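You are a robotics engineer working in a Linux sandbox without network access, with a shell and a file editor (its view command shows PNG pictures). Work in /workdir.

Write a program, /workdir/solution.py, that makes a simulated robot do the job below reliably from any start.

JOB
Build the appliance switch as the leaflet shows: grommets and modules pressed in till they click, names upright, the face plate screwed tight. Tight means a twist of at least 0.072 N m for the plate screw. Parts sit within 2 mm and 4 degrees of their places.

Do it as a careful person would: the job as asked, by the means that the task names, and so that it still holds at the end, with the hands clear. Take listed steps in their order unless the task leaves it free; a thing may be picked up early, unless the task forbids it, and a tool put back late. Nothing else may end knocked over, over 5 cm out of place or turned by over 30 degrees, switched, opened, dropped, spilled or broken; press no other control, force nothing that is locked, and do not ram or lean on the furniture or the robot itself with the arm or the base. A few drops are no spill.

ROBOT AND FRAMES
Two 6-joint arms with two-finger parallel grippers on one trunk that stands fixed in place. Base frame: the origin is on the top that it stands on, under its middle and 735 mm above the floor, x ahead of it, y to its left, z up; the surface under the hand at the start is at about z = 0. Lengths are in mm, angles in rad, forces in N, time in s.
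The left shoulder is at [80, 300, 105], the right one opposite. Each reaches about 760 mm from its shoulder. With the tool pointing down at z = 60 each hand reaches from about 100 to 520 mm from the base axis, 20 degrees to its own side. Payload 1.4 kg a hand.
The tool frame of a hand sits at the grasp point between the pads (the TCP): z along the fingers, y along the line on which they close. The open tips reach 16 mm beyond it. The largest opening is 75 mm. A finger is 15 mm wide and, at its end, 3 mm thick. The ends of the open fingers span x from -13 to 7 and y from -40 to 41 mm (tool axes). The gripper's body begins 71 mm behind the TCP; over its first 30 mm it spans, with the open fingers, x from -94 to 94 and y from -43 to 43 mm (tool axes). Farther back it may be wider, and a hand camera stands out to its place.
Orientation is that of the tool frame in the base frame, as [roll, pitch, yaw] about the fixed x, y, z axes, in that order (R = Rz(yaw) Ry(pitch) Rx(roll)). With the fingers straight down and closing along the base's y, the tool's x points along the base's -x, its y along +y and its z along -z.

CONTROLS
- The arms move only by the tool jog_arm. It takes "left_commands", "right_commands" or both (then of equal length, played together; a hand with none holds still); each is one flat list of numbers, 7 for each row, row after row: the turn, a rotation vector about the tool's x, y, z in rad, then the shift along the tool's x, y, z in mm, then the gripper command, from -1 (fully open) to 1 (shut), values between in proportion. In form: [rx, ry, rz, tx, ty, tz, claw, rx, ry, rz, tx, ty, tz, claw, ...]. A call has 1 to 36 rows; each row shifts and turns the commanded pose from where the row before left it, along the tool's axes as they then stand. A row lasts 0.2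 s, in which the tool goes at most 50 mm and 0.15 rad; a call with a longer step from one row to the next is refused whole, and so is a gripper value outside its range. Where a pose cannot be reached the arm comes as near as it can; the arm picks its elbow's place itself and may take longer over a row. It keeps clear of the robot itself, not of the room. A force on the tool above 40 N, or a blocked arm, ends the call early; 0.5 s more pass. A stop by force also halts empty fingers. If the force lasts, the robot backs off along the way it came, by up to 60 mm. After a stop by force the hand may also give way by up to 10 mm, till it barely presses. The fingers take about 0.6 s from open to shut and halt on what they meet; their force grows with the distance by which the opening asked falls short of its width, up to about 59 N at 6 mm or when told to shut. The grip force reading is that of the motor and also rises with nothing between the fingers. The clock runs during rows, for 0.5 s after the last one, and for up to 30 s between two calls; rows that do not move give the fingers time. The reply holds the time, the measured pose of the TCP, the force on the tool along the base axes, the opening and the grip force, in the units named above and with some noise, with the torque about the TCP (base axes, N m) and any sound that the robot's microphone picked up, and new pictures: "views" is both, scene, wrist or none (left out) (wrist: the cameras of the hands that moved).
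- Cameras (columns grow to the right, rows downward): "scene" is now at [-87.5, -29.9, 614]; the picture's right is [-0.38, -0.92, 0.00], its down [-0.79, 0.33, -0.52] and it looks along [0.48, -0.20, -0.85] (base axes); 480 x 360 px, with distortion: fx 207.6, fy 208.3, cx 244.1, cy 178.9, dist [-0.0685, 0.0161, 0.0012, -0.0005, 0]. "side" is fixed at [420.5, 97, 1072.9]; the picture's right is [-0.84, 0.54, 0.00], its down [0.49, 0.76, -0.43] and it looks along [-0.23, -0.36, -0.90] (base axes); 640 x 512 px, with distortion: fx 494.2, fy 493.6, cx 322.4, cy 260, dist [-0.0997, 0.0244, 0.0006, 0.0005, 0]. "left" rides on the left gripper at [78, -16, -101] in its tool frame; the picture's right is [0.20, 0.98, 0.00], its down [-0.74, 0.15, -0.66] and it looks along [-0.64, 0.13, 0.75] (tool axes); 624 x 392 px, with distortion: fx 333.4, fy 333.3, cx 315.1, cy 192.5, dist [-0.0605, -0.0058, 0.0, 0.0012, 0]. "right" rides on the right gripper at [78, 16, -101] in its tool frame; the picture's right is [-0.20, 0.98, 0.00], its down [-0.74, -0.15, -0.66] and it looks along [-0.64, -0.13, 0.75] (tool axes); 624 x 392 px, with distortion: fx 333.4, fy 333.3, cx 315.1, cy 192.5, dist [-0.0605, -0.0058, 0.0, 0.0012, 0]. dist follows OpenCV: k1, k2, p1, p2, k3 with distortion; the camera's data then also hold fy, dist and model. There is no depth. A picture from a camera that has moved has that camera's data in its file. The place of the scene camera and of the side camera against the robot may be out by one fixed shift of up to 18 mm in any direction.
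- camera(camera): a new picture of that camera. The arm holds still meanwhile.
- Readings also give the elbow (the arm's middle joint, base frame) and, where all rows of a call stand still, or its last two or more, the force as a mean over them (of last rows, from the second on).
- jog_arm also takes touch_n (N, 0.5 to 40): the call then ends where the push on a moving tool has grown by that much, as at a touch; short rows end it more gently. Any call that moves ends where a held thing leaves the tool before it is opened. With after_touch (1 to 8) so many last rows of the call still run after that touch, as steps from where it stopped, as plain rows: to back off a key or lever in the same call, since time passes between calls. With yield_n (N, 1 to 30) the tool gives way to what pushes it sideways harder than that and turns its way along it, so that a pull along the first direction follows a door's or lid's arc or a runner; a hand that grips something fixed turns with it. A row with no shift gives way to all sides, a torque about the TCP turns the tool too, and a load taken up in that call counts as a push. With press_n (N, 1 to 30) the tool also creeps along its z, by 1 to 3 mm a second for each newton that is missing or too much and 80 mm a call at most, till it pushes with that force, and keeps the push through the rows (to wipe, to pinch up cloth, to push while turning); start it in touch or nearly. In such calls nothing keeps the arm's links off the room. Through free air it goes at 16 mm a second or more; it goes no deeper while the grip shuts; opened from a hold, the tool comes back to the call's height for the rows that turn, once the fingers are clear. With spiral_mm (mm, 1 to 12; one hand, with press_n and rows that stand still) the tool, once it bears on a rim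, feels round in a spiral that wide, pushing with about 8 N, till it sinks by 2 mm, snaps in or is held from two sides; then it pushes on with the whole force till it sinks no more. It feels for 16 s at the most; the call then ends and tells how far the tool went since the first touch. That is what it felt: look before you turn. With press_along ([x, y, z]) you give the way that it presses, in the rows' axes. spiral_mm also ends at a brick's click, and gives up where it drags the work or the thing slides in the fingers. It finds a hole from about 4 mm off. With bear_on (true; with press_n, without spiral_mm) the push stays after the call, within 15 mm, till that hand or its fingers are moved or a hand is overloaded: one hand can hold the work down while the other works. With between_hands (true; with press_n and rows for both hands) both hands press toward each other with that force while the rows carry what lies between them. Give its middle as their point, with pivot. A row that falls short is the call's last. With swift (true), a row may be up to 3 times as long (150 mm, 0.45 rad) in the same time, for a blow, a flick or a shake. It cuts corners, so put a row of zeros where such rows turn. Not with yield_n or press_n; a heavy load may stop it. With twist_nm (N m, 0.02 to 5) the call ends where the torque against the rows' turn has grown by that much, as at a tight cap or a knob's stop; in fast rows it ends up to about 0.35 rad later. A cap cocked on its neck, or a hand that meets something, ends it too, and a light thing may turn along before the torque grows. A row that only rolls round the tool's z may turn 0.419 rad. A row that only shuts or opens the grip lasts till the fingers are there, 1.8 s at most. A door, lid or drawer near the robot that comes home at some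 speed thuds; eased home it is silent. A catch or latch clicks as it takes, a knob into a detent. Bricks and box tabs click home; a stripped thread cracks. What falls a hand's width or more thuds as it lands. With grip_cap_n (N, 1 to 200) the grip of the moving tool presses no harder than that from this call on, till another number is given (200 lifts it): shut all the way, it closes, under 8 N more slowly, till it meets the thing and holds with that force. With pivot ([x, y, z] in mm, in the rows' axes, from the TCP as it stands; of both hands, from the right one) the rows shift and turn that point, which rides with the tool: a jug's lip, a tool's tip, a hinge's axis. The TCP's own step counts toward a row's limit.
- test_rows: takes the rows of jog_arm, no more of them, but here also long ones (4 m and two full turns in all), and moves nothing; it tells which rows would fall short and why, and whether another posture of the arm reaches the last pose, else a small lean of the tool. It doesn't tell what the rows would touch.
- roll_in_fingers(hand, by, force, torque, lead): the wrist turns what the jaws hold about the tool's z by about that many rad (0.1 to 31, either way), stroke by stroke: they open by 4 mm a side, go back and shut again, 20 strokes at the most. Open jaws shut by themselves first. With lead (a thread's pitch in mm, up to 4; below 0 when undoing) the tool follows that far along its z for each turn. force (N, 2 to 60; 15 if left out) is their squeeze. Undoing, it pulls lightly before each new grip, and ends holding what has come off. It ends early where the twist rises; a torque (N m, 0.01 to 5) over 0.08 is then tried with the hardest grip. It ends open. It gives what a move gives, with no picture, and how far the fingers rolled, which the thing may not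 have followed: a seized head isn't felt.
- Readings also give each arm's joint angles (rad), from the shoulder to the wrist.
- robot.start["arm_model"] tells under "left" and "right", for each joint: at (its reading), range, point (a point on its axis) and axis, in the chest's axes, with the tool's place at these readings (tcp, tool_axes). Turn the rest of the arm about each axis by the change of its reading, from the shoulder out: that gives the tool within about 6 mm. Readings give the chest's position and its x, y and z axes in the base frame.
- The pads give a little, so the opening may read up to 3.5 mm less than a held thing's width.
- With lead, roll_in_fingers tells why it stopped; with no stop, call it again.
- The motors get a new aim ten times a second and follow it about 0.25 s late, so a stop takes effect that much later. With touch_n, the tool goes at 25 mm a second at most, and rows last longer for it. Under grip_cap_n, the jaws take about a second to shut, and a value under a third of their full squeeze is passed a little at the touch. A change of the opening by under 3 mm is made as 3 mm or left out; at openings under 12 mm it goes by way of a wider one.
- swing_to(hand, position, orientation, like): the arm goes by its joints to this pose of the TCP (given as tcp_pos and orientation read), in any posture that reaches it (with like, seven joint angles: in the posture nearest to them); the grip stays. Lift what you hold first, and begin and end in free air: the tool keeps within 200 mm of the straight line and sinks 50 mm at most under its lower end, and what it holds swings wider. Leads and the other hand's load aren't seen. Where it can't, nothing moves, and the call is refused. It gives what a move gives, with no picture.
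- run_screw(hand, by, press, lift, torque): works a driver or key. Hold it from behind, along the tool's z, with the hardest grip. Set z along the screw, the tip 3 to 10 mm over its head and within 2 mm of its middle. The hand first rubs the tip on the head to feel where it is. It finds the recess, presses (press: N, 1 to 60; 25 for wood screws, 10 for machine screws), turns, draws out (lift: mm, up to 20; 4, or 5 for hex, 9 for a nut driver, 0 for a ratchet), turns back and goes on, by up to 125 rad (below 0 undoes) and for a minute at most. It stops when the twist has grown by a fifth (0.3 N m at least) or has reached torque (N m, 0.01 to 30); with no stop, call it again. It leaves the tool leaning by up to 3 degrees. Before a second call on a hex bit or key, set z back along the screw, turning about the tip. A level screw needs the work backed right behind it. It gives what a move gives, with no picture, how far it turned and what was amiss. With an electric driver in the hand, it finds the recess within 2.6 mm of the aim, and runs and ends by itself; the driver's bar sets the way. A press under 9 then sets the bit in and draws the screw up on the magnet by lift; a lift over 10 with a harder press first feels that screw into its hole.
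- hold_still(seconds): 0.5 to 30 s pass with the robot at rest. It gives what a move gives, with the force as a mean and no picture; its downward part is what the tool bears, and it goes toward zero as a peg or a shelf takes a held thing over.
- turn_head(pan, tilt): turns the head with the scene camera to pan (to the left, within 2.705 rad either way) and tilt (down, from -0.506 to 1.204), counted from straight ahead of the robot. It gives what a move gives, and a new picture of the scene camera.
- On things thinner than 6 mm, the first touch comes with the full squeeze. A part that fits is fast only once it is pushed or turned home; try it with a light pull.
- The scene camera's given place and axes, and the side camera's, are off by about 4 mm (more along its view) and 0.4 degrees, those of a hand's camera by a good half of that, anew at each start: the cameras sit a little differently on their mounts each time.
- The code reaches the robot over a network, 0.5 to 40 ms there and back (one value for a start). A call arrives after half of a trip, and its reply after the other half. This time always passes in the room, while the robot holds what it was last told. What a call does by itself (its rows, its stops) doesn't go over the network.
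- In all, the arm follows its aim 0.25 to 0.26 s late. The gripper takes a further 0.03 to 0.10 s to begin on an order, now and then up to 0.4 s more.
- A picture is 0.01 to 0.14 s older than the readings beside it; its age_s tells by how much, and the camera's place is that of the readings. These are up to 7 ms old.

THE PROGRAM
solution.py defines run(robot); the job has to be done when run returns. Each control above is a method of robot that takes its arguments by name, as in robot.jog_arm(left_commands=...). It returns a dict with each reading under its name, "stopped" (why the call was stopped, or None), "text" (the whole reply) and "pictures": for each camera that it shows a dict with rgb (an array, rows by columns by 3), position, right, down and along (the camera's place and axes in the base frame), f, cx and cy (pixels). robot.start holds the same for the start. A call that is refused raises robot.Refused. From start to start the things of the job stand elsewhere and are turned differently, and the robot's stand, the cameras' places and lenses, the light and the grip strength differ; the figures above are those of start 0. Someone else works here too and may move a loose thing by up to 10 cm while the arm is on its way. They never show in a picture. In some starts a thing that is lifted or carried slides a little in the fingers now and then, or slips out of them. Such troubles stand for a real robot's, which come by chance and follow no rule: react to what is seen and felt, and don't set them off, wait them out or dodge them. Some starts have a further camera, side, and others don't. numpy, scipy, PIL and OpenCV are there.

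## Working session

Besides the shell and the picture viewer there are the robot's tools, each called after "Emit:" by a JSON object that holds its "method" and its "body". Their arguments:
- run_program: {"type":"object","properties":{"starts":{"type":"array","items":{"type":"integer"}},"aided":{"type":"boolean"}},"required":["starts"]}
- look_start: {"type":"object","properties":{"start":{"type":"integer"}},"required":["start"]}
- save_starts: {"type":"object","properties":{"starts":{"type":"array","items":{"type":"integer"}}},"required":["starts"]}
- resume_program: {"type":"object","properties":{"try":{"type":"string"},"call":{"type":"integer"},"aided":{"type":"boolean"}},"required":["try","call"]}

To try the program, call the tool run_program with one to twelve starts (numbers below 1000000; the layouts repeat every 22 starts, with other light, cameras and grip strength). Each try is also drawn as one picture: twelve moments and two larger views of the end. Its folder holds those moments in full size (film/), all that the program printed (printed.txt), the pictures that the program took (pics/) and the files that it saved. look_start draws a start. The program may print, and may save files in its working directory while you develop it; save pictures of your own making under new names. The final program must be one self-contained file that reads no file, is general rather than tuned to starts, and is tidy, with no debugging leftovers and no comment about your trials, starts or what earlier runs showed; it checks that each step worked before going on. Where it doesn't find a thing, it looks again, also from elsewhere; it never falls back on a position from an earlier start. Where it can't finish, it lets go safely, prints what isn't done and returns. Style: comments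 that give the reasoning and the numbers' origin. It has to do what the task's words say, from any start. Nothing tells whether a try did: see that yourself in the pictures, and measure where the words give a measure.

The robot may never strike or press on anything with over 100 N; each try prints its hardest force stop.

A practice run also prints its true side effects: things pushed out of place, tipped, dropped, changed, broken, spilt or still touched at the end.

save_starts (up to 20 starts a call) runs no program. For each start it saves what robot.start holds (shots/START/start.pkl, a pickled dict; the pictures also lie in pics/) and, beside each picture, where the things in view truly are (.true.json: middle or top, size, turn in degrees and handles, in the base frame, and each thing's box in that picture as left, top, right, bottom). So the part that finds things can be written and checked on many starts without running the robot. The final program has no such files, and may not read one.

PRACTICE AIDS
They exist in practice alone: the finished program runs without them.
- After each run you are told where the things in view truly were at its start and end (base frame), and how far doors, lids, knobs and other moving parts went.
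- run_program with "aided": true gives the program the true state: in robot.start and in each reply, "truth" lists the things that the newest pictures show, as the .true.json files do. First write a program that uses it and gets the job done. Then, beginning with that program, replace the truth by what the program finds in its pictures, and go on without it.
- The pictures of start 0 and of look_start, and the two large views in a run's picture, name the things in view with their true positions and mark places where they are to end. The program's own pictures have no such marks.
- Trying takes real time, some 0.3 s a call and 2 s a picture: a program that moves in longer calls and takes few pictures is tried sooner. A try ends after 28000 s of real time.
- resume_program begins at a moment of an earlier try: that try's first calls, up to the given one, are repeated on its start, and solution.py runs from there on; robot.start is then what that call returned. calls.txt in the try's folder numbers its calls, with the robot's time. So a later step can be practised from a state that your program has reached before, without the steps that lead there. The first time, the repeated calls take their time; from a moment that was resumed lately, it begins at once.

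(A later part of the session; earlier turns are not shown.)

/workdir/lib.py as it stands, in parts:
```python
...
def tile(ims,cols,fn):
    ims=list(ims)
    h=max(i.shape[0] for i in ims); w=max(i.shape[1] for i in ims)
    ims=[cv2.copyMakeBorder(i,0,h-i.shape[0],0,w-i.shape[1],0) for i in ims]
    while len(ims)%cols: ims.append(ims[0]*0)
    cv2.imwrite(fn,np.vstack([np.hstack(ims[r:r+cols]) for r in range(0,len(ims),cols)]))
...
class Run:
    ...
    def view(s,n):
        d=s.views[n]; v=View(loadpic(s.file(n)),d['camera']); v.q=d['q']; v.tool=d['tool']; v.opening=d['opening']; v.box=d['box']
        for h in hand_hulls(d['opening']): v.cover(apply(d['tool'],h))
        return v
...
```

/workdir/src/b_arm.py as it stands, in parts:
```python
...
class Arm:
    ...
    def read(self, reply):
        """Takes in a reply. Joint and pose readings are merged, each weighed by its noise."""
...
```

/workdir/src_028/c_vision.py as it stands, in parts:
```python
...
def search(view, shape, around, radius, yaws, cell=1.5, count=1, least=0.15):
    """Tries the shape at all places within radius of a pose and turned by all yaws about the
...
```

```bash
cd /workdir && cat > t46.py <<'EOF'
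import pickle,glob,sys,numpy as np
np.set_printoptions(suppress=True,precision=1,linewidth=200)
d=sys.argv[1]; a,b=int(sys.argv[2]),int(sys.argv[3])
P=pickle.load(open(d+'/log.pkl','rb')); L=P['log']
for i,(n,k,r) in enumerate(L):
    if not a<=i+1<=b: continue
    t=r.get('truth') or []
    t=t['things'] if isinstance(t,dict) else t
    sc=[(np.array(x['centre']),x.get('tilt'),x.get('yaw'),x.get('foot_top_z')) for x in t if x['name']=='plate screw']
    pl=[np.array(x['centre']) for x in t if x['name']=='face plate']
    print(i+1,n[:5],*[f'{x}' for x in k if x=='twist_nm'],np.array(r.get('right_tcp_pos',[])),r.get('right_opening'),np.array(r.get('right_ft_force',[])),'|',*[f'{c} {y} {z}' for c,tl,y,z in sc if abs(c[1]-float(sys.argv[4]))<30],*pl)
EOF
python3 t46.py runs/030_start59 596 612 -234; python3 t46.py runs/030_start48 796 826 -355
```

```text
596 swing [ 357.2 -356.9  111.9] 19.8 [1.7 0.2 0.1] | [ 349. -231.   62.] -66.0 [52.0, 72.0] [ 355. -294.   64.]
597 jog_a [ 356.4 -232.1  111.6] 22.7 [-3.9 -0.4 -1.7] | [ 349. -231.   62.] -66.0 [52.0, 72.0] [ 355. -294.   64.]
598 camer [] None [] | [ 349. -231.   62.] -66.0 [52.0, 72.0] [ 355. -294.   64.]
599 jog_a [ 351.6 -230.4   97.3] 22.7 [3.5 0.4 1. ] | [ 349. -231.   62.] -66.0 [52.0, 72.0] [ 355. -294.   64.]
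600 jog_a [ 351.  -231.7   98.1] 22.7 [-1.6 -0.7 -1. ] | [ 349. -231.   62.] -66.0 [52.0, 72.0] [ 355. -294.   64.]
601 jog_a [ 350.8 -231.8   89.6] 22.7 [-4.5 -0.8 -0.7] | [ 349. -231.   62.] -66.0 [52.0, 72.0] [ 355. -294.   64.]
602 jog_a [ 350.8 -231.8   88. ] 22.7 [-3.1 -0.7 -1. ] | [ 349. -231.   62.] -66.0 [52.0, 72.0] [ 355. -294.   64.]
603 jog_a [ 350.5 -232.1   85.3] 22.7 [-3.1 -0.8 -0.4] | [ 349. -231.   62.] -66.0 [52.0, 72.0] [ 355. -294.   64.]
604 jog_a [ 350.6 -231.6   85.1] 22.7 [0.7 1.1 3.7] | [ 349. -231.   62.] -66.0 [52.0, 72.0] [ 355. -294.   64.]
605 jog_a [ 350.6 -232.1   85.7] 22.7 [ 0.3  1.2 -0.7] | [ 349. -231.   62.] -76.0 [52.0, 72.0] [ 355. -294.   64.]
606 swing [ 350.6 -232.2   85.7] 22.7 [-1.1 -0.4 -0.8] | [ 349. -231.   62.] -76.0 [52.0, 72.0] [ 355. -294.   64.]
607 jog_a [ 349.7 -231.9   91.1] 22.7 [-4.3 -0.6 -2.4] | [ 349. -231.   62.] -72.0 [52.0, 72.0] [ 355. -294.   64.]
608 jog_a [ 349.8 -232.3   90. ] 22.7 [-2.8 -0.8 -1.8] | [ 349. -231.   62.] -72.0 [52.0, 72.0] [ 355. -294.   64.]
609 jog_a [ 349.6 -232.2   88.7] 22.7 [-1.9  1.1 -1.2] | [ 349. -231.   62.] -72.0 [52.0, 72.0] [ 355. -294.   64.]
610 jog_a [ 349.3 -232.6   90.1] 0.0 [-0.8  0.1  1.5] | [ 349. -231.   62.] -102.0 [52.0, 72.0] [ 355. -294.   64.]
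611 jog_a [ 349.2 -232.8   89. ] 22.0 [-3.2 -0.5 -1.4] | [ 349. -231.   62.] -115.0 [52.0, 72.0] [ 355. -294.   64.]
612 jog_a [ 349.5 -232.4   99.2] 22.0 [ 0.1  0.9 -4.4] | [ 349. -231.   62.] -112.0 [52.0, 72.0] [ 355. -294.   64.]
796 jog_a [ 353.4 -357.5   98.3] 22.5 [-4.3  0.8 -2.2] | [ 356. -355.   69.] -72.0 [58.0, 81.0] [ 355. -294.   64.]
797 jog_a [ 354.6 -356.    99.2] 22.5 [-2.8 -0.1 -0.5] | [ 356. -355.   69.] -72.0 [58.0, 81.0] [ 355. -294.   64.]
798 jog_a [ 354.2 -357.2   99.6] 22.5 [-3.2  0.3 -1.9] | [ 356. -355.   69.] -72.0 [58.0, 81.0] [ 355. -294.   64.]
799 jog_a [ 355.2 -356.1   99.6] 22.5 [ 2.4 -0.4  0.6] | [ 356. -355.   69.] -72.0 [58.0, 81.0] [ 355. -294.   64.]
800 jog_a [ 354.1 -356.5   90.6] 22.5 [-3.3  0.9 -0.7] | [ 356. -355.   69.] -72.0 [58.0, 81.0] [ 355. -294.   64.]
801 jog_a [ 354.1 -356.4   86.5] 22.5 [-2.8  1.2 -0.1] | [ 356. -355.   69.] -72.0 [58.0, 81.0] [ 355. -294.   64.]
802 jog_a [ 354.3 -355.5   85.4] 22.5 [-1.6 -0.2  1.9] | [ 356. -355.   69.] -72.0 [58.0, 81.0] [ 355. -294.   64.]
803 jog_a [ 354.4 -355.8   86.2] 22.5 [2.7 0.6 1.2] | [ 356. -355.   69.] -72.0 [58.0, 81.0] [ 355. -294.   64.]
804 swing [ 354.  -355.9   86.3] 22.5 [-0.3 -0.3 -1.7] | [ 356. -355.   69.] -72.0 [58.0, 81.0] [ 355. -294.   64.]
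805 jog_a [ 354.8 -355.5   90.7] 22.5 [-5.8  0.7 -2.3] | [ 356. -355.   69.] -72.0 [58.0, 81.0] [ 355. -294.   64.]
806 jog_a [ 355.1 -355.5   90.7] 22.5 [-4.   1.  -1.4] | [ 356. -355.   69.] -72.0 [58.0, 81.0] [ 355. -294.   64.]
807 jog_a [ 355.3 -355.6   90.6] 22.5 [-1.1  1.4  0.9] | [ 356. -355.   69.] -72.0 [58.0, 81.0] [ 355. -294.   64.]
808 jog_a [ 354.5 -356.3   88.1] 22.5 [-3.1  1.1 -0.7] | [ 356. -355.   69.] -72.0 [58.0, 81.0] [ 355. -294.   64.]
809 jog_a [ 354.7 -356.3   89.7] 22.5 [-6.3  1.  -3.9] | [ 356. -355.   69.] -72.0 [58.0, 81.0] [ 355. -294.   64.]
810 jog_a [ 355.1 -356.6   88.2] 22.5 [-5.9  1.3 -2.4] | [ 356. -355.   69.] -72.0 [58.0, 81.0] [ 355. -294.   64.]
811 jog_a [ 354.6 -356.7   87.1] 7.8 [-2.5 -0.5  0.4] | [ 354. -355.   70.] -71.0 [58.0, 81.0] [ 355. -294.   64.]
812 jog_a twist_nm [ 355.9 -362.3   86.7] 7.8 [ 3.3 -1.7  0.4] | [ 356. -353.   69.] 129.0 [58.0, 81.0] [ 355. -294.   64.]
813 jog_a [ 355.8 -362.5   86.7] 21.6 [ 2.1 -1.1  0.5] | [ 356. -347.   64.] 103.0 [54.0, 74.0] [ 355. -294.   64.]
814 swing [ 355.7 -362.2   86.5] 21.6 [-0.9  0.6 -0.6] | [ 356. -347.   62.] 110.0 [52.0, 72.0] [ 355. -294.   64.]
815 jog_a [ 354.5 -354.8   89.9] 21.6 [ 6.2 -1.   1.7] | [ 357. -348.   62.] 149.0 [52.0, 72.0] [ 355. -294.   64.]
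816 jog_a [ 355.6 -355.9   90.5] 21.6 [-3.  -0.2 -1.5] | [ 357. -348.   62.] 149.0 [52.0, 72.0] [ 355. -294.   64.]
817 jog_a [ 355.6 -355.8   90.4] 21.6 [-2.7 -0.2 -1. ] | [ 357. -348.   62.] 149.0 [52.0, 72.0] [ 355. -294.   64.]
818 jog_a [ 355.9 -356.2   88.2] 21.6 [-3.7  0.5 -2.3] | [ 357. -348.   62.] 149.0 [52.0, 72.0] [ 355. -294.   64.]
819 jog_a [ 356.4 -356.2   89.2] 21.6 [ 3.   0.6 -1.2] | [ 357. -348.   62.] 149.0 [52.0, 72.0] [ 355. -294.   64.]
820 jog_a [ 354.8 -355.9   89. ] 7.6 [ 2.3  0.4 -0.7] | [ 357. -348.   62.] 156.0 [52.0, 72.0] [ 355. -294.   64.]
821 jog_a twist_nm [ 355.1 -356.1   91.1] 0.0 [ 0.5 -0.2  0.6] | [ 357. -348.   62.] 175.0 [52.0, 72.0] [ 355. -294.   64.]
822 jog_a [ 355.2 -356.    91.1] 22.1 [ 0.2 -0.5  0.2] | [ 357. -348.   62.] -175.0 [52.0, 72.0] [ 355. -294.   64.]
823 swing [ 355.2 -356.    91.1] 22.1 [-0.1  0.1  0.6] | [ 357. -348.   62.] -175.0 [52.0, 72.0] [ 355. -294.   64.]
824 jog_a [ 352.5 -355.8   89.2] 22.1 [-7.5  2.3 -2.1] | [ 357. -348.   62.] -175.0 [52.0, 72.0] [ 355. -294.   64.]
825 jog_a [ 354.4 -357.6   90.5] 0.0 [-4.9 -0.5  0. ] | [ 357. -348.   62.] 175.0 [52.0, 72.0] [ 355. -294.   64.]
826 jog_a [ 354.4 -357.6   90.6] 22.1 [-2.6  0.3 -0.7] | [ 356. -348.   62.] 175.0 [52.0, 72.0] [ 355. -294.   64.]
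```

```bash
cd /workdir && cat > t44.py <<'EOF'
from t13 import *
ims=[]
for d,ns in (('runs/030_start59',(152,153)),('runs/030_start48',(168,169))):
  r=Run(d)
  for n in ns:
    v=r.view(n)
    ims.append((v.image[:,:,::-1]*255).astype(np.uint8))
tile(ims,2,'v/a.png')
EOF
python3 t44.py
```

```text
(no output)
```

View /workdir/v/a.png

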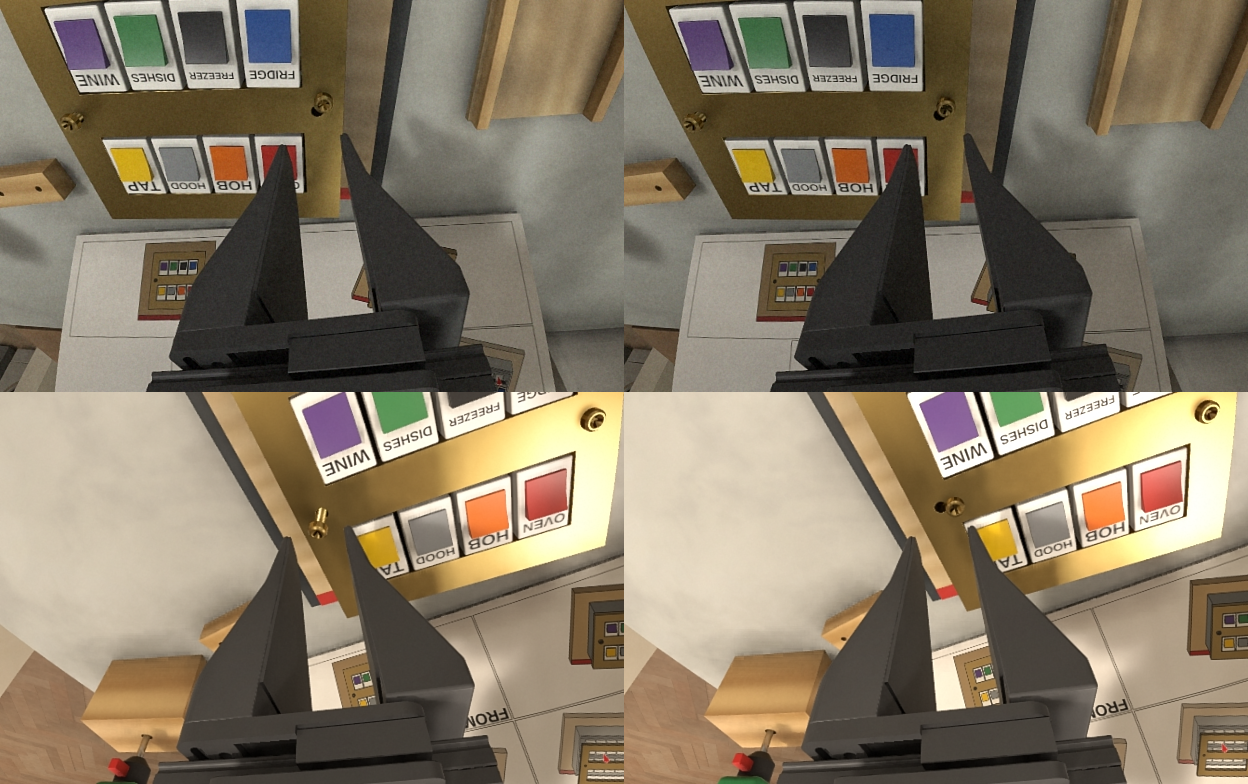

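```bash
cd /workdir && python3 t46.py runs/030_start59 550 563 -234 | cut -c1-140; echo; python3 t46.py runs/030_start48 638 664 -355 | cut -c1-140; python3 - <<'EOF'
import pickle
L=pickle.load(open('/workdir/runs/030_start48/log.pkl','rb'))['log']
t=L[793][2]['truth']; t=t['things'] if isinstance(t,dict) else t
print([x for x in t if x['name']=='plate screw'])
EOF
```

```text
550 jog_a [ 353.1 -229.8  106.4] 7.7 [-3.3 -0.7 -2.5] | [ 355. -233.   84.] -71.0 [74.0, 95.0] [ 355. -295.   64.]
551 jog_a [ 353.9 -229.3  106.6] 7.7 [1.5 0.8 0.3] | [ 356. -233.   84.] -71.0 [74.0, 95.0] [ 355. -295.   64.]
552 jog_a [ 353.6 -229.5  106.5] 7.7 [-1.  -0.4 -0.6] | [ 356. -233.   84.] -71.0 [74.0, 95.0] [ 355. -295.   64.]
553 jog_a [ 353.2 -229.7   91.1] 7.7 [-6.  -1.7 -3. ] | [ 354. -234.   69.] -71.0 [59.0, 80.0] [ 355. -295.   64.]
554 camer [] None [] | [ 354. -234.   69.] -71.0 [59.0, 80.0] [ 355. -295.   64.]
555 jog_a [ 353.5 -230.    89.8] 7.7 [3.9 1.9 1.1] | [ 354. -233.   69.] -71.0 [58.0, 79.0] [ 355. -295.   64.]
556 jog_a [ 352.8 -229.7   87.8] 7.7 [-2.3 -0.5  1.2] | [ 354. -233.   67.] -71.0 [56.0, 78.0] [ 355. -295.   64.]
557 jog_a [ 352.8 -228.6   88. ] 7.7 [-2.2 -1.6 -1.3] | [ 354. -233.   67.] -71.0 [56.0, 78.0] [ 355. -295.   64.]
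558 jog_a [ 352.8 -228.7   88.1] 19.8 [-0.5  0.2 -0.8] | [ 349. -231.   63.] -76.0 [53.0, 73.0] [ 355. -295.   64.]
559 jog_a [ 352.7 -229.6   97.6] 19.8 [-2.4 -1.4 -4.5] | [ 349. -231.   62.] -66.0 [52.0, 72.0] [ 355. -295.   64.]
560 jog_a [ 353.  -229.   111.3] 19.8 [-1.8 -0.8 -3.5] | [ 349. -231.   62.] -66.0 [52.0, 72.0] [ 355. -295.   64.]
561 swing [ 353.2 -229.2  110.8] 19.8 [-1.8 -0.3  0.7] | [ 349. -231.   62.] -66.0 [52.0, 72.0] [ 355. -295.   64.]
562 jog_a [ 448.  -505.3   85.2] 22.7 [ 6.5 -3.2  3.5] | [ 349. -231.   62.] -66.0 [52.0, 72.0] [ 355. -295.   64.]
563 camer [] None [] | [ 355. -295.   64.]

638 jog_a [ 353.  -359.   108.8] 7.8 [-1.5  0.2 -0.2] | [ 354. -354.   88.] -72.0 [78.0, 98.0] [ 355. -295.   64.]
639 jog_a [ 352.9 -358.6   97.7] 7.8 [-2.3  0.1  2.8] | [ 353. -354.   78.] -72.0 [68.0, 88.0] [ 355. -295.   64.]
640 camer [] None [] | [ 353. -354.   78.] -72.0 [68.0, 88.0] [ 355. -295.   64.]
641 jog_a [ 352.8 -358.7   97.5] 7.8 [-0.2  0.   5.5] | [ 353. -354.   78.] -72.0 [68.0, 88.0] [ 355. -295.   64.]
642 camer [] None [] | [ 353. -354.   78.] -72.0 [68.0, 88.0] [ 355. -295.   64.]
643 jog_a [ 352.2 -358.5  107.5] 7.8 [-1.5  0.9 -3.3] | [ 352. -354.   87.] -72.0 [77.0, 98.0] [ 355. -295.   64.]
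644 jog_a [ 352.3 -358.6  107.6] 7.8 [-1.8 -0.5 -2.8] | [ 352. -354.   87.] -72.0 [77.0, 98.0] [ 355. -295.   64.]
645 swing [ 352.4 -358.   107.4] 7.8 [-1.2  0.2 -1.4] | [ 352. -354.   87.] -72.0 [77.0, 98.0] [ 355. -295.   64.]
646 jog_a [ 353.7 -358.8  112.5] 7.8 [ 4.1 -1.3  1.8] | [ 354. -354.   92.] -72.0 [82.0, 102.0] [ 355. -295.   64.]
647 camer [] None [] | [ 354. -354.   92.] -72.0 [82.0, 102.0] [ 355. -295.   64.]
648 jog_a [ 353.4 -358.8  108.6] 7.8 [-0.5  0.4 -1.8] | [ 354. -354.   88.] -72.0 [78.0, 98.0] [ 355. -295.   64.]
649 jog_a [ 353.6 -358.6  109.4] 7.8 [-2.4  0.3 -0.7] | [ 354. -354.   89.] -72.0 [79.0, 99.0] [ 355. -295.   64.]
650 jog_a [ 353.4 -359.7  108.7] 7.8 [-0.8 -0.4 -2.1] | [ 354. -355.   88.] -72.0 [78.0, 98.0] [ 355. -295.   64.]
651 jog_a [ 353.6 -358.5  109.1] 7.8 [-0.9 -0.1 -0.1] | [ 354. -354.   88.] -72.0 [78.0, 99.0] [ 355. -295.   64.]
652 jog_a [ 353.1 -359.5  109.1] 7.8 [0.5 0.1 1.6] | [ 354. -355.   89.] -72.0 [78.0, 99.0] [ 355. -295.   64.]
653 jog_a [ 353.7 -359.3  109.2] 7.8 [-3.8  1.1 -1.9] | [ 355. -354.   89.] -72.0 [78.0, 99.0] [ 355. -295.   64.]
654 camer [] None [] | [ 355. -354.   89.] -72.0 [78.0, 99.0] [ 355. -295.   64.]
655 jog_a [ 353.7 -358.4   93.5] 7.8 [-3.8  0.7 -1.1] | [ 354. -354.   74.] -72.0 [64.0, 84.0] [ 355. -295.   64.]
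656 camer [] None [] | [ 354. -354.   74.] -72.0 [64.0, 84.0] [ 355. -295.   64.]
657 jog_a [ 353.3 -359.2   91.4] 7.8 [ 8.2 -1.6  2.6] | [ 354. -354.   71.] -72.0 [61.0, 81.0] [ 355. -295.   64.]
658 jog_a [ 353.  -359.1   89.6] 7.8 [ 3.5 -0.9  5.5] | [ 354. -354.   70.] -72.0 [60.0, 80.0] [ 355. -294.   64.]
659 jog_a [ 353.1 -358.8   90. ] 7.8 [-1.7  0.9 -1.9] | [ 354. -354.   70.] -72.0 [60.0, 80.0] [ 355. -294.   64.]
660 jog_a [ 353.2 -358.9   90. ] 19.7 [-0.2  0.4 -1.4] | [ 355. -356.   69.] -73.0 [58.0, 81.0] [ 355. -294.   64.]
661 jog_a [ 353.4 -358.6  100.7] 19.7 [-2.   0.2 -4.6] | [ 355. -356.   69.] -73.0 [58.0, 81.0] [ 355. -294.   64.]
662 jog_a [ 353.7 -359.   111.1] 19.7 [ 0.3 -0.1 -3.5] | [ 355. -356.   69.] -73.0 [58.0, 81.0] [ 355. -294.   64.]
663 swing [ 353.9 -359.   110.9] 19.7 [-3.2  0.7 -2.7] | [ 355. -356.   69.] -73.0 [58.0, 81.0] [ 355. -294.   64.]
664 jog_a [ 356.4 -230.9  112. ] 22.7 [-6.3 -1.1 -2.6] | [ 355. -356.   69.] -73.0 [58.0, 81.0] [ 355. -294.   64.]
[{'name': 'plate screw', 'centre': [355.0, -234.0, 62.0], 'size': [9.0, 9.0, 20.0], 'yaw': -96.0, 'tilt': 0, 'foot_top_z': [52.0, 72.0]}, {'name': 'plate screw', 'centre': [356.0, -355.0, 69.0], 'size': [9.0, 9.0, 20.0], 'yaw': -72.0, 'tilt': 21, 'foot_top_z': [58.0, 81.0]}]
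```

```bash
cd /workdir && cat > t47.py <<'EOF'
import pickle,glob,sys,re,numpy as np
def tr(r):
    t=r.get('truth') or []
    return t['things'] if isinstance(t,dict) else t
for d in sorted(sum((glob.glob(a) for a in sys.argv[1:]),[])):
    L=pickle.load(open(d+'/log.pkl','rb'))['log']; title=''
    for l in open(d+'/notes.txt'):
        m=re.search(r'== (.*) call',l)
        if m: title=m.group(1)
        if title.endswith('screw') and ' press ' in l:
            c=int(l[1:].split()[0]); y=-234 if 'left' in title else -355
            out=[]
            for i in range(c-5,c+3):
                t=tr(L[i][2]); s=[x for x in t if x['name']=='plate screw' and abs(x['centre'][1]-y)<20 and x['centre'][0]<400]; p=[x for x in t if x['name']=='face plate']
                if s and p:
                    o=np.array(s[0]['centre'])-p[0]['centre']; out.append(('|' if i==c else '')+f"{s[0]['centre'][2]:.0f}/{s[0]['tilt']}")
            F=[f"{L[i][2]['right_ft_force'][2]:.0f}" for i in range(c-3,c) if 'right_ft_force' in L[i][2]]
            print(d[5:],title[0],*out,' F',*F,l[l.index('press'):].split(']')[0])
EOF
python3 t47.py 'runs/030_*' 'runs/029*' 'runs/028_*'
```

```text
028_start40 l 75/3 75/3 70/3 67/0 67/0 |67/0 67/0 67/0  F 2 5 -2 press [ 0.4 -1.  -4.3 -8.3  8.  -4.6
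028_start40 r 75/3 75/3 72/9 69/9 69/9 |67/0 67/0 67/0  F -1 4 -0 press [ 0.8 -1.7 -5.  -9.2 -4.3 -4. 
028_start41 l 75/2 75/2 69/17 69/18 69/18 |67/11 67/11 67/11  F 3 5 0 press [  0.7  -3.6  -1.9  -9.7   1.9 -12.9
028_start41 r 74/9 74/9 72/13 69/13 69/13 |67/13 67/13 67/13  F 1 1 0 press [ 2.2  2.1  0.2  3.6 -6.8  2.6
029_start40 l 78/2 78/2 78/1 78/1 79/1 |67/0 67/0 67/0  F 5 1 -3 press [ 0.5 -0.8  6.5 -4.7 -9.7 -2.5
029_start40 r 75/2 75/2 70/2 70/2 70/2 |69/14 69/14 69/14  F 1 6 -0 press [ 0.7  0.  -1.5 -4.7  3.8 -2.8
030_start48 l 72/4 72/4 71/4 70/4 70/4 |67/0 67/0 67/0  F 0 2 -2 press [ 0.1 -0.1 -1.3 -3.4 -2.   2.1
030_start48 r 74/4 74/4 71/4 70/4 70/4 |69/20 69/20 69/20  F 3 6 -2 press [ 0.3 -0.6 -1.3 -6.3  3.3  1. 
030_start49 l 74/3 74/3 70/2 68/2 67/0 |67/0 67/0 67/0  F 1 2 -0 press [ 0.9  0.6 -3.9 -4.1 -0.1  3.1
030_start49 r 74/3 74/3 70/3 70/3 70/3 |69/18 69/18 69/18  F 2 3 -3 press [ 0.7 -0.  -1.2  0.2  4.9 -1.4
030_start50 l 72/4 72/4 70/3 67/0 67/0 |67/0 67/0 67/0  F 1 3 1 press [ 0.8 -1.1 -4.6 -0.6  9.2 -7.4
030_start50 r 74/3 74/3 70/3 69/2 69/2 |67/0 67/0 67/0  F -0 5 -0 press [ 1.4 -1.4 -2.2 -2.3 -4.  -4.7
030_start51 l 73/3 73/3 69/2 67/0 67/0 |67/0 67/0 67/0  F 1 3 -2 press [ 1.3 -0.6 -4.6 -4.3  3.7 -6.9
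030_start51 r 73/3 73/3 70/2 70/2 70/2 |69/17 69/17 69/17  F 1 4 -1 press [ 1.   0.9 -1.1 -4.4  4.4  7.3
030_start52 l 75/2 75/2 73/2 71/2 71/2 |69/17 69/17 69/17  F 2 3 -1 press [ 1.3 -1.3 -1.  -1.7 -1.2 -2.3
030_start52 r 73/4 73/4 71/3 70/3 70/3 |69/16 69/16 69/16  F 1 4 -3 press [ 0.8 -0.2 -0.7 -1.2  0.5 -2.5
030_start53 l 72/4 72/4 69/4 67/0 67/0 |67/0 67/0 67/0  F 3 5 2 press [-0.4  0.  -2.2  1.6  1.8 -1.4
030_start53 r 70/3 70/3 70/1 70/1 70/1 |69/16 69/16 69/16  F 1 5 -0 press [-0.2 -0.8 -1.1 -1.1 -3.9 -4.7
030_start54 l 72/2 72/2 70/3 70/3 70/3 |69/19 69/19 69/19  F 3 2 -2 press [ 0.2  0.4  1.1 -1.3  2.4 -1.1
030_start54 r 74/5 74/5 70/4 70/4 70/4 |69/18 69/18 69/18  F 1 5 0 press [ 0.9 -0.4 -1.4 -2.2 -2.  -1.6
030_start55 l 74/2 74/2 70/2 67/0 67/0 |67/0 67/0 67/0  F 2 4 1 press [ 1.1 -0.3 -4.1 -2.1 -7.  -3.5
030_start55 r 73/3 73/3 69/2 67/0 67/0 |67/0 67/0 67/0  F 1 4 2 press [ 0.7 -0.1 -3.7 -8.7  4.9  6.8
030_start58 l 73/2 73/2 70/1 69/1 69/1 |67/0 67/0 67/0  F 2 5 -1 press [ 0.2 -0.3 -2.  -6.   5.  -3.2
030_start58 r 75/5 75/5 71/5 70/5 70/5 |69/21 69/21 69/21  F 2 1 0 press [ 0.9 -0.8 -1.3  0.5 -0.1 -1.8
030_start59 l 69/3 69/3 69/10 67/10 67/10 |63/0 62/0 62/0  F 1 1 -1 press [-0.6  1.3 -2.2 -9.3  3.3  6.9
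030_start59 r 73/2 73/2 70/2 67/0 67/0 |67/0 67/0 67/0  F 3 -1 -1 press [ 0.6 -0.6 -3.9 -4.1  6.1 -0.9
030_start63 l 74/3 74/3 70/3 68/2 68/2 |67/0 67/0 67/0  F 1 1 0 press [ 0.3 -0.1 -3.7 -4.2  3.6 -2.2
030_start63 r 71/1 71/1 70/0 70/0 70/0 |69/19 69/19 69/19  F 1 5 -2 press [ 0.7 -0.7 -1.3 -4.6 -1.2 -2.7
030_start64 l 75/2 75/2 70/2 70/2 70/2 |69/18 69/18 69/18  F 1 4 -0 press [-0.4  1.3 -0.6 -1.8  2.3  5.6
030_start64 r 74/4 74/4 70/4 70/4 70/4 |69/20 69/20 69/20  F 2 4 -0 press [ 1.1 -0.4 -1.5  3.3  4.3 -2.7
```

```bash
cd /workdir && cat > t48.py <<'EOF'
import pickle,glob,sys,re,numpy as np
def tr(r):
    t=r.get('truth') or []
    return t['things'] if isinstance(t,dict) else t
R={'rim':[],'post top':[],'in':[]}
for d in sorted(sum((glob.glob(a) for a in sys.argv[1:]),[])):
    L=pickle.load(open(d+'/log.pkl','rb'))['log']; title=''; first=None
    for l in open(d+'/notes.txt'):
        m=re.search(r'== (.*) call',l)
        if m: title=m.group(1)
        if not title.endswith('screw'): continue
        v=re.search(r'\] +(line_up|see_entry|press) \[([^\]]*)\]',l)
        if v:
            a=np.array(v.group(2).split(),float); c=int(l[1:].split()[0])
            if v.group(1)=='line_up': first=None
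            if v.group(1)=='see_entry' and first is None:
                y=-234 if 'left' in title else -355; t=tr(L[c-1][2]); s=[x for x in t if x['name']=='plate screw' and abs(x['centre'][1]-y)<20 and x['centre'][0]<400]; p=[x for x in t if x['name']=='face plate']
                first=np.r_[a[:3],np.array(s[0]['centre'])-p[0]['centre']-[0,60.3*np.sign(y+295),14],s[0]['tilt'],np.hypot(*a[3:5])*.0573] if s and p else np.r_[a[:3],np.nan*np.ones(5)]
            if v.group(1)=='press': R['in' if a[2]<-3 else 'post top'].append(np.r_[first,a[:3]])
        if 'the rim' in l and first is not None: R['rim'].append(first); first=None
np.set_printoptions(suppress=True,precision=1,linewidth=200)
for k,v in R.items():
    v=np.array(v); print(k,len(v),'mean',np.nanmean(v,0),'sd',np.nanstd(v,0)); print('   ',' '.join(f'({a[0]:.1f},{a[1]:.1f})' for a in v))
EOF
python3 t48.py 'runs/030_*' 'runs/029*'
```

```text
rim 23 mean [-0.   0.1 -1.2 -1.5  0.4  0.   4.1  0.5] sd [0.4 0.5 1.  0.8 1.1 0.  3.  0.3]
    (-0.2,-0.1) (0.1,-0.3) (0.5,0.3) (-0.1,0.8) (-0.5,-0.1) (0.2,-0.0) (-0.1,-0.2) (0.5,-0.0) (-0.7,-0.1) (0.8,-0.1) (0.5,-0.1) (-0.2,0.0) (-0.7,0.8) (-0.2,-0.1) (-0.6,-1.2) (0.5,0.3) (-0.3,-0.1) (-0.4,1.2) (-0.4,-0.1) (-0.0,0.1) (-0.2,-0.6) (0.5,1.3) (0.2,0.4)
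post top 19 mean [ 0.4 -0.5 -4.8 -0.9  0.2 -3.7  3.   0.9  0.5 -0.2 -0.9] sd [0.7 0.5 1.5 0.4 0.7 2.2 1.1 0.2 0.6 0.7 1.9]
    (0.4,-0.6) (1.0,-0.1) (-0.2,-0.4) (0.3,-0.4) (0.1,-0.9) (1.0,-0.9) (0.9,-1.9) (1.6,-1.2) (1.3,-0.7) (-0.5,0.3) (0.4,-0.2) (-0.5,0.0) (0.9,-0.7) (-0.5,-0.3) (0.9,-0.5) (-0.7,-0.0) (0.1,-0.0) (-0.5,-0.1) (1.0,-0.7)
in 7 mean [ 0.3 -0.3 -6.3 -0.4 -0.3 -4.7  2.9  1.2  0.8 -0.3 -4.1] sd [0.4 0.3 1.  0.7 0.8 0.7 0.6 0.3 0.3 0.5 0.4]
    (0.3,-0.5) (1.2,-0.6) (-0.0,-0.7) (0.5,-0.2) (-0.1,0.3) (-0.0,-0.2) (-0.1,-0.2)
```

```bash
cd /workdir && cat > t49.py <<'EOF'
import pickle,glob,sys,re,numpy as np
def tr(r):
    t=r.get('truth') or []
    return t['things'] if isinstance(t,dict) else t
# per stroke: tcp offset from truth screw, z, opening, screw yaw change, roll change
d=sys.argv[1]; a,b=int(sys.argv[2]),int(sys.argv[3]); y=float(sys.argv[4])
P=pickle.load(open(d+'/log.pkl','rb')); L=P['log']
def sc(i): return next((x for x in tr(L[i][2]) if x['name']=='plate screw' and abs(x['centre'][1]-y)<20 and x['centre'][0]<400),None)
for i in range(a,min(b,len(L))):
    n,k,r=L[i]
    if 'twist_nm' in k:
        p=L[i-1][2]; s0,s1=sc(i-1),sc(i)
        print(i+1,p['right_tcp_pos'],r['right_tcp_pos'],'open',p['right_opening'],r['right_opening'],'roll %.0f'%np.degrees(r['right_joint angles'][6]-p['right_joint angles'][6]),'screw',s1['centre'],s1['tilt'],'dyaw %.0f'%((s0['yaw']-s1['yaw']+100)%360-100),'STOP' if r['stopped'] else '')
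EOF
python3 t49.py runs/030_start58 660 860 -234; grep -n "tighten" runs/030_start5[38]/notes.txt | cut -c1-150;  python3 t49.py runs/030_start53 860 1020 -355
```

```text
681 [354.0, -230.3, 88.2] [358.4, -236.1, 88.4] open 7.7 7.7 roll 144 screw [355.0, -235.0, 66.0] 0 dyaw 146 
689 [354.1, -229.2, 89.1] [358.6, -236.9, 89.0] open 7.7 7.7 roll 143 screw [355.0, -235.0, 66.0] 0 dyaw 149 
695 [354.3, -229.5, 89.0] [358.9, -237.0, 88.9] open 7.7 7.7 roll 144 screw [355.0, -235.0, 66.0] 0 dyaw 154 
701 [353.7, -229.5, 88.4] [358.5, -236.8, 88.5] open 7.7 7.7 roll 144 screw [355.0, -235.0, 65.0] 0 dyaw 148 
708 [354.2, -229.0, 87.9] [358.9, -237.3, 88.0] open 7.7 7.7 roll 143 screw [355.0, -235.0, 65.0] 0 dyaw 150 
714 [354.1, -229.7, 88.2] [358.5, -236.0, 87.7] open 7.7 7.7 roll 143 screw [355.0, -235.0, 65.0] 0 dyaw 150 
722 [354.1, -229.4, 86.8] [358.7, -236.7, 86.9] open 7.7 7.7 roll 143 screw [355.0, -235.0, 64.0] 0 dyaw 147 
730 [353.9, -230.1, 87.2] [358.5, -235.7, 86.8] open 7.7 7.7 roll 143 screw [355.0, -235.0, 64.0] 0 dyaw 152 
737 [354.1, -230.5, 86.5] [358.4, -235.8, 86.5] open 7.7 7.7 roll 144 screw [355.0, -235.0, 64.0] 0 dyaw 158 
744 [353.9, -229.9, 87.0] [358.3, -235.9, 87.1] open 7.7 7.7 roll 143 screw [355.0, -234.0, 63.0] 0 dyaw 160 
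753 [354.0, -230.9, 86.6] [357.6, -235.2, 86.3] open 7.7 7.7 roll 143 screw [355.0, -234.0, 63.0] 0 dyaw 160 
762 [354.1, -230.0, 87.0] [358.2, -236.2, 86.6] open 7.7 7.7 roll 143 screw [355.0, -234.0, 63.0] 0 dyaw 158 
768 [353.6, -230.3, 87.3] [358.2, -236.0, 87.8] open 7.4 7.4 roll 144 screw [355.0, -234.0, 62.0] 0 dyaw 158 
774 [353.4, -230.1, 87.1] [358.0, -235.6, 86.8] open 7.4 7.4 roll 143 screw [355.0, -234.0, 62.0] 0 dyaw 159 
783 [353.6, -229.9, 86.9] [355.0, -230.4, 85.9] open 7.4 7.6 roll 37 screw [355.0, -234.0, 62.0] 0 dyaw 24 STOP
788 [353.5, -230.7, 87.8] [357.4, -234.1, 87.8] open 7.4 7.6 roll 143 screw [355.0, -234.0, 62.0] 0 dyaw 2 
796 [353.7, -230.8, 86.5] [356.4, -231.8, 87.0] open 7.4 7.4 roll 144 screw [355.0, -234.0, 62.0] 0 dyaw 1 
802 [353.6, -233.0, 87.4] [356.7, -232.6, 87.4] open 7.4 7.4 roll 143 screw [355.0, -234.0, 62.0] 0 dyaw 2 
811 [353.4, -230.6, 86.9] [356.3, -231.6, 87.1] open 7.4 7.4 roll 143 screw [355.0, -234.0, 62.0] 0 dyaw 2 
817 [353.6, -231.3, 86.6] [356.4, -231.8, 87.0] open 7.4 7.4 roll 143 screw [355.0, -234.0, 62.0] 0 dyaw 2 
825 [353.1, -231.2, 86.6] [356.3, -231.5, 87.0] open 7.4 7.4 roll 143 screw [355.0, -234.0, 62.0] 0 dyaw 1 
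831 [353.5, -230.8, 86.6] [356.6, -232.3, 87.0] open 7.4 7.6 roll 143 screw [354.0, -234.0, 62.0] 0 dyaw 2 
839 [353.6, -229.6, 86.3] [356.6, -232.5, 87.0] open 7.4 7.6 roll 142 screw [354.0, -234.0, 62.0] 0 dyaw 2 
845 [353.4, -231.4, 86.9] [356.4, -232.0, 87.0] open 7.4 7.6 roll 143 screw [354.0, -234.0, 62.0] 0 dyaw 2 
851 [353.3, -230.7, 87.0] [356.6, -232.5, 87.0] open 7.4 7.6 roll 143 screw [354.0, -234.0, 62.0] 0 dyaw 2 
859 [353.4, -229.2, 86.7] [356.6, -233.3, 87.2] open 7.4 7.4 roll 143 screw [354.0, -234.0, 62.0] 0 dyaw 2 
runs/030_start53/notes.txt:438:[728 v188 1215s] == tighten left screw call 728
runs/030_start53/notes.txt:456:[866 v189 1624s]   tighten done
runs/030_start53/notes.txt:457:[869 v189 1627s] == tighten right screw call 869
runs/030_start53/notes.txt:470:[957 v190 1908s]   !! tighten the hand has been pushed off the screw
runs/030_start53/notes.txt:477:[1014 v191 2054s]   tighten done
runs/030_start58/notes.txt:404:[664 v172 1027s] == tighten left screw call 664
runs/030_start58/notes.txt:432:[860 v173 1688s]   !! tighten the twist does not rise
runs/030_start58/notes.txt:436:[897 v174 1767s]   tighten done
runs/030_start58/notes.txt:437:[900 v174 1769s] == tighten right screw call 900
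runs/030_start58/notes.txt:455:[1032 v175 2171s]   tighten done
883 [354.4, -355.7, 89.8] [351.9, -356.5, 83.7] open 7.8 7.8 roll 144 screw [354.0, -354.0, 67.0] 0 dyaw 132 
889 [355.6, -355.6, 89.5] [351.8, -354.7, 85.0] open 7.8 7.8 roll 144 screw [354.0, -354.0, 66.0] 0 dyaw 150 
895 [354.9, -355.8, 89.2] [351.9, -354.3, 84.7] open 7.8 7.8 roll 144 screw [354.0, -354.0, 66.0] 0 dyaw 152 
901 [355.4, -355.6, 88.7] [352.0, -354.7, 84.1] open 7.8 7.5 roll 144 screw [354.0, -354.0, 66.0] 0 dyaw 155 
908 [355.8, -354.6, 88.5] [351.8, -355.4, 84.3] open 7.8 7.8 roll 144 screw [354.0, -354.0, 65.0] 0 dyaw 153 
916 [355.3, -356.4, 88.4] [351.7, -354.1, 83.7] open 7.8 7.8 roll 144 screw [354.0, -354.0, 65.0] 0 dyaw 161 
922 [355.0, -357.1, 87.9] [351.9, -353.2, 83.4] open 7.8 7.8 roll 144 screw [354.0, -354.0, 65.0] 0 dyaw 157 
933 [355.4, -356.0, 86.6] [352.1, -354.0, 82.2] open 7.8 7.8 roll 144 screw [354.0, -354.0, 64.0] 0 dyaw 152 
939 [355.5, -355.2, 87.8] [351.9, -355.0, 83.2] open 7.8 7.8 roll 144 screw [354.0, -354.0, 64.0] 0 dyaw 154 
950 [355.4, -355.4, 86.8] [354.5, -359.4, 84.4] open 7.8 7.3 roll 143 screw [356.0, -358.0, 64.0] 0 dyaw 162 
956 [359.1, -355.7, 87.5] [354.5, -361.9, 83.2] open 7.8 7.8 roll 144 screw [356.0, -358.0, 63.0] 0 dyaw 161 
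976 [358.1, -359.3, 87.2] [354.5, -359.1, 82.7] open 7.8 7.8 roll 144 screw [356.0, -358.0, 63.0] 0 dyaw 157 
984 [358.0, -358.8, 86.7] [354.3, -359.9, 82.5] open 7.8 7.8 roll 144 screw [356.0, -358.0, 62.0] 0 dyaw 160 
990 [357.6, -359.8, 87.3] [354.7, -359.0, 82.8] open 7.3 7.3 roll 144 screw [356.0, -358.0, 62.0] 0 dyaw 157 
1001 [358.1, -358.8, 87.2] [354.1, -357.9, 83.1] open 7.5 7.3 roll 132 screw [356.0, -358.0, 62.0] 0 dyaw 67 STOP
1008 [357.9, -359.5, 86.7] [358.5, -358.9, 87.0] open 7.3 7.3 roll 1 screw [356.0, -358.0, 62.0] 0 dyaw 0 STOP
```

```bash
cd /workdir && cat > t50.py <<'EOF'
import pickle,glob,sys,re,numpy as np
def tr(r):
    t=r.get('truth') or []
    return t['things'] if isinstance(t,dict) else t
for d in sorted(sum((glob.glob(a) for a in sys.argv[1:]),[])):
    P=pickle.load(open(d+'/log.pkl','rb')); L=P['log']; N=open(d+'/notes.txt').read()
    m=re.search(r'\[(\d+) .*== tighten left',N)
    if not m: continue
    c0=int(m.group(1)); m=re.search(r'\[(\d+) .*== tighten right',N); c1=int(m.group(1)) if m else 1e9
    for y,lo,hi in((-234,c0,c1),(-355,c1,1e9)):
        free=[];out=[];gf=0
        def sc(i): return next((x for x in tr(L[i][2]) if x['name']=='plate screw' and abs(x['centre'][1]-y)<20 and x['centre'][0]<400),None)
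        for n,q0,a0,a,q,sag,rows in P['moves']:
            if not lo<n<=hi or rows<5: continue
            r=L[n-1][2]
            if not 6<r['right_opening']<9 or not 6<L[n-2][2].get('right_opening',0)<9: continue
            s0,s1=sc(n-2),sc(n-1); dy=(s0['yaw']-s1['yaw']+100)%360-100 if s0 and s1 else np.nan
            roll=np.degrees(q[5]-q0[5]); gf=r['right_grip_force']
            if r['stopped']: out.append(f'S{dy:.0f}/{roll:.0f}')
            elif dy>0.7*roll: free.append(((a-q)[5]*1e3,r['right_torque'][2]))
            else: out.append(f'[{dy:.0f}/{roll:.0f} {(a-q)[5]*1e3:.0f} {r["right_torque"][2]:.2f}]')
        if free: print(d[9:],y,gf,len(free),'free %.0f %.2f sd %.0f'%(*np.median(free,0),np.std(free,0)[0]),*out[:7])
EOF
python3 t50.py 'runs/030_*'
```

```text
start48 -234 55.3 13 free 12 0.08 sd 2 S114/103 S3/29 [4/61 17 0.07]
start48 -355 55.3 1 free 7 0.07 sd 0
start49 -234 50.8 13 free 13 0.07 sd 3 S154/138 S0/7 [1/61 26 0.07]
start49 -355 51.3 14 free 12 0.09 sd 4 [6/144 20 0.13] S0/15 S1/12 [0/61 18 0.13]
start50 -234 49.7 13 free 15 0.08 sd 3 S143/136 S11/137 [1/61 29 0.18]
start50 -355 50.1 14 free 11 0.08 sd 4 [13/143 26 0.13] S0/6 S1/59 [1/60 31 0.21]
start51 -234 55.1 13 free 13 0.07 sd 3 S128/130 S0/3 [4/61 34 0.19]
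start51 -355 55.2 13 free 13 0.08 sd 5 S149/134 [14/143 28 0.20] S0/25 S1/29 [1/61 26 0.20]
start52 -234 58.3 13 free 13 0.06 sd 3 S142/127 S1/8 [11/61 18 0.11]
start52 -355 58.2 14 free 11 0.06 sd 6 S2/18 S4/22 [6/61 26 0.15]
start53 -234 54.4 14 free 12 0.08 sd 4 S11/125 S3/46 [0/61 21 0.15]
start53 -355 54.0 14 free 13 0.07 sd 3 S67/132 S0/1 [1/61 25 0.19]
start54 -234 60.1 16 free 15 0.07 sd 5 S5/5 S1/2 [7/61 20 0.16]
start54 -355 60.3 13 free 13 0.08 sd 2 S114/106 [17/143 26 0.12] S1/8 S0/9 [1/61 21 0.13]
start55 -234 57.2 14 free 13 0.07 sd 4 S17/51 S1/5 [2/61 29 0.20]
start55 -355 56.9 13 free 13 0.09 sd 3 S90/80 S33/35 S14/64 [1/60 33 0.19]
start58 -234 51.0 14 free 12 0.09 sd 4 S24/37 [2/143 18 0.07] [1/144 8 0.07] [2/143 17 0.09] [2/143 13 0.13] [2/143 25 0.08] [1/143 19 0.14]
start58 -355 50.7 14 free 15 0.09 sd 3 S6/81 S0/2 [1/61 21 0.16]
start63 -234 58.9 13 free 12 0.07 sd 4 S126/133 S3/21 [7/61 22 0.16]
start63 -355 58.6 13 free 12 0.06 sd 3 S115/116 [6/143 27 0.20] S0/5 S1/4 [1/61 22 0.13]
start64 -234 60.1 14 free 13 0.08 sd 4 S112/60 S122/110 S0/3 [1/60 28 0.20]
start64 -355 60.3 12 free 11 0.07 sd 4 S86/77 S118/104 S100/110 S1/8 [4/61 17 0.17]
```

```bash
cd /workdir && python3 t49.py runs/030_start58 860 900 -234; sed -n 404,437p runs/030_start58/notes.txt | cut -c1-120 | tail -22; python3 t46.py runs/030_start58 672 679 -234 | cut -c1-70;  python3 t46.py runs/030_start58 872 880 -234 | cut -c1-70
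```

```text
882 [353.4, -229.8, 85.8] [354.1, -228.6, 85.7] open 7.6 7.7 roll 15 screw [354.0, -234.0, 62.0] 0 dyaw 0 STOP
890 [353.5, -228.7, 87.3] [356.9, -233.4, 86.9] open 7.4 7.6 roll 139 screw [354.0, -234.0, 62.0] 0 dyaw 1 STOP
[753 v173 1317s]   send stroke 7.70 50.50 lag 20 [ 341.2 -236.3   82.8]
[762 v173 1344s]   send stroke 7.70 51.20 lag 11 [ 341.7 -237.2   83.3]
[768 v173 1364s]   send stroke 7.40 50.90 lag 12 [ 341.7 -237.    84.4]
[774 v173 1390s]   send stroke 7.40 51.10 lag 15 [ 341.5 -236.7   83.5]
[783 v173 1410s]   !! send stopped in row 13 (right hand): the torque grew by the amount asked; the commanded pose is no
[788 v173 1430s]   send stroke 7.60 50.80 lag 15 [ 340.9 -235.1   84.5]
[796 v173 1456s]   send stroke 7.40 51.30 lag 6 [ 340.  -233.    83.6]
[802 v173 1480s]   send stroke 7.40 51.30 lag 13 [ 340.1 -233.6   84.2]
[811 v173 1507s]   send stroke 7.40 51.30 lag 11 [ 340.  -232.7   83.7]
[817 v173 1533s]   send stroke 7.40 51.10 lag 23 [ 339.8 -233.    83.7]
[825 v173 1558s]   send stroke 7.40 50.60 lag 17 [ 339.8 -232.7   83.8]
[831 v173 1584s]   send stroke 7.60 51.40 lag 20 [ 340.1 -233.4   83.8]
[839 v173 1610s]   send stroke 7.60 50.70 lag 27 [ 340.1 -233.7   83.8]
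[845 v173 1635s]   send stroke 7.60 51.10 lag 22 [ 340.  -233.2   83.8]
[851 v173 1660s]   send stroke 7.60 51.00 lag 21 [ 340.1 -233.7   83.7]
[859 v173 1688s]   send stroke 7.40 51.10 lag 22 [ 340.1 -234.6   83.9]
[860 v173 1688s]   !! tighten the twist does not rise
[865 v174 1696s]   see_box [0.77, 0.76, 0.76, 0.53, 0.42, 0.93] [-1.5  1.3  0.4  2.5  2.4  2.4]
[882 v174 1727s]   !! send stopped in row 8 (right hand): the torque grew by the amount asked; the commanded pose is now
[890 v174 1749s]   !! send stopped in row 33 (right hand): the torque grew by the amount asked; the commanded pose is no
[897 v174 1767s]   tighten done
[900 v174 1769s] == tighten right screw call 900
672 jog_a [ 353.4 -230.8   86.2] 22.7 [-0.8 -1.4 -2.2] | [ 355. -235. 
673 swing [ 353.5 -230.7   86.1] 22.7 [-1.2  0.5 -1.4] | [ 355. -235. 
674 jog_a [ 353.4 -229.8   90.9] 22.7 [-0.4 -0.1 -1.2] | [ 355. -235. 
675 jog_a [ 353.8 -230.3   90.6] 22.7 [-2.8 -0.7 -1. ] | [ 355. -235. 
676 jog_a [ 353.9 -230.3   89.9] 22.7 [-3.5 -0.8 -1. ] | [ 355. -235. 
677 jog_a [ 353.9 -230.3   89.9] 22.7 [-2.4 -0.4 -1.6] | [ 355. -235. 
678 jog_a [ 353.9 -230.3   89.9] 22.7 [-3.2 -0.6 -1.8] | [ 355. -235. 
679 jog_a [ 353.8 -230.1   88.1] 22.7 [-2.8 -1.4 -1.6] | [ 355. -235. 
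872 jog_a [ 352.  -228.1   85.5] 22.3 [4.2 1.4 5.1] | [ 354. -234.   6
873 jog_a [ 352.2 -229.1   86. ] 22.3 [-2.1 -0.2 -0.8] | [ 354. -234. 
874 swing [ 352.2 -229.7   86. ] 22.3 [0.5 0.4 0. ] | [ 354. -234.   6
875 jog_a [ 352.7 -230.9   88.6] 22.3 [-3.7 -2.1 -0.8] | [ 354. -234. 
876 jog_a [ 353.2 -230.4   87.5] 22.3 [-4.  -0.8 -1.4] | [ 354. -234. 
877 jog_a [ 353.5 -230.4   87.3] 22.3 [-5.  -2.3 -2.2] | [ 354. -234. 
878 jog_a [ 353.6 -230.1   87.3] 22.3 [-3.7 -1.1 -0.8] | [ 354. -234. 
879 jog_a [ 353.6 -230.1   87.3] 22.3 [-3.8 -1.3 -2.1] | [ 354. -234. 
880 jog_a [ 354.3 -229.8   85.8] 22.3 [-4.5 -1.7 -2.4] | [ 354. -234. 
```

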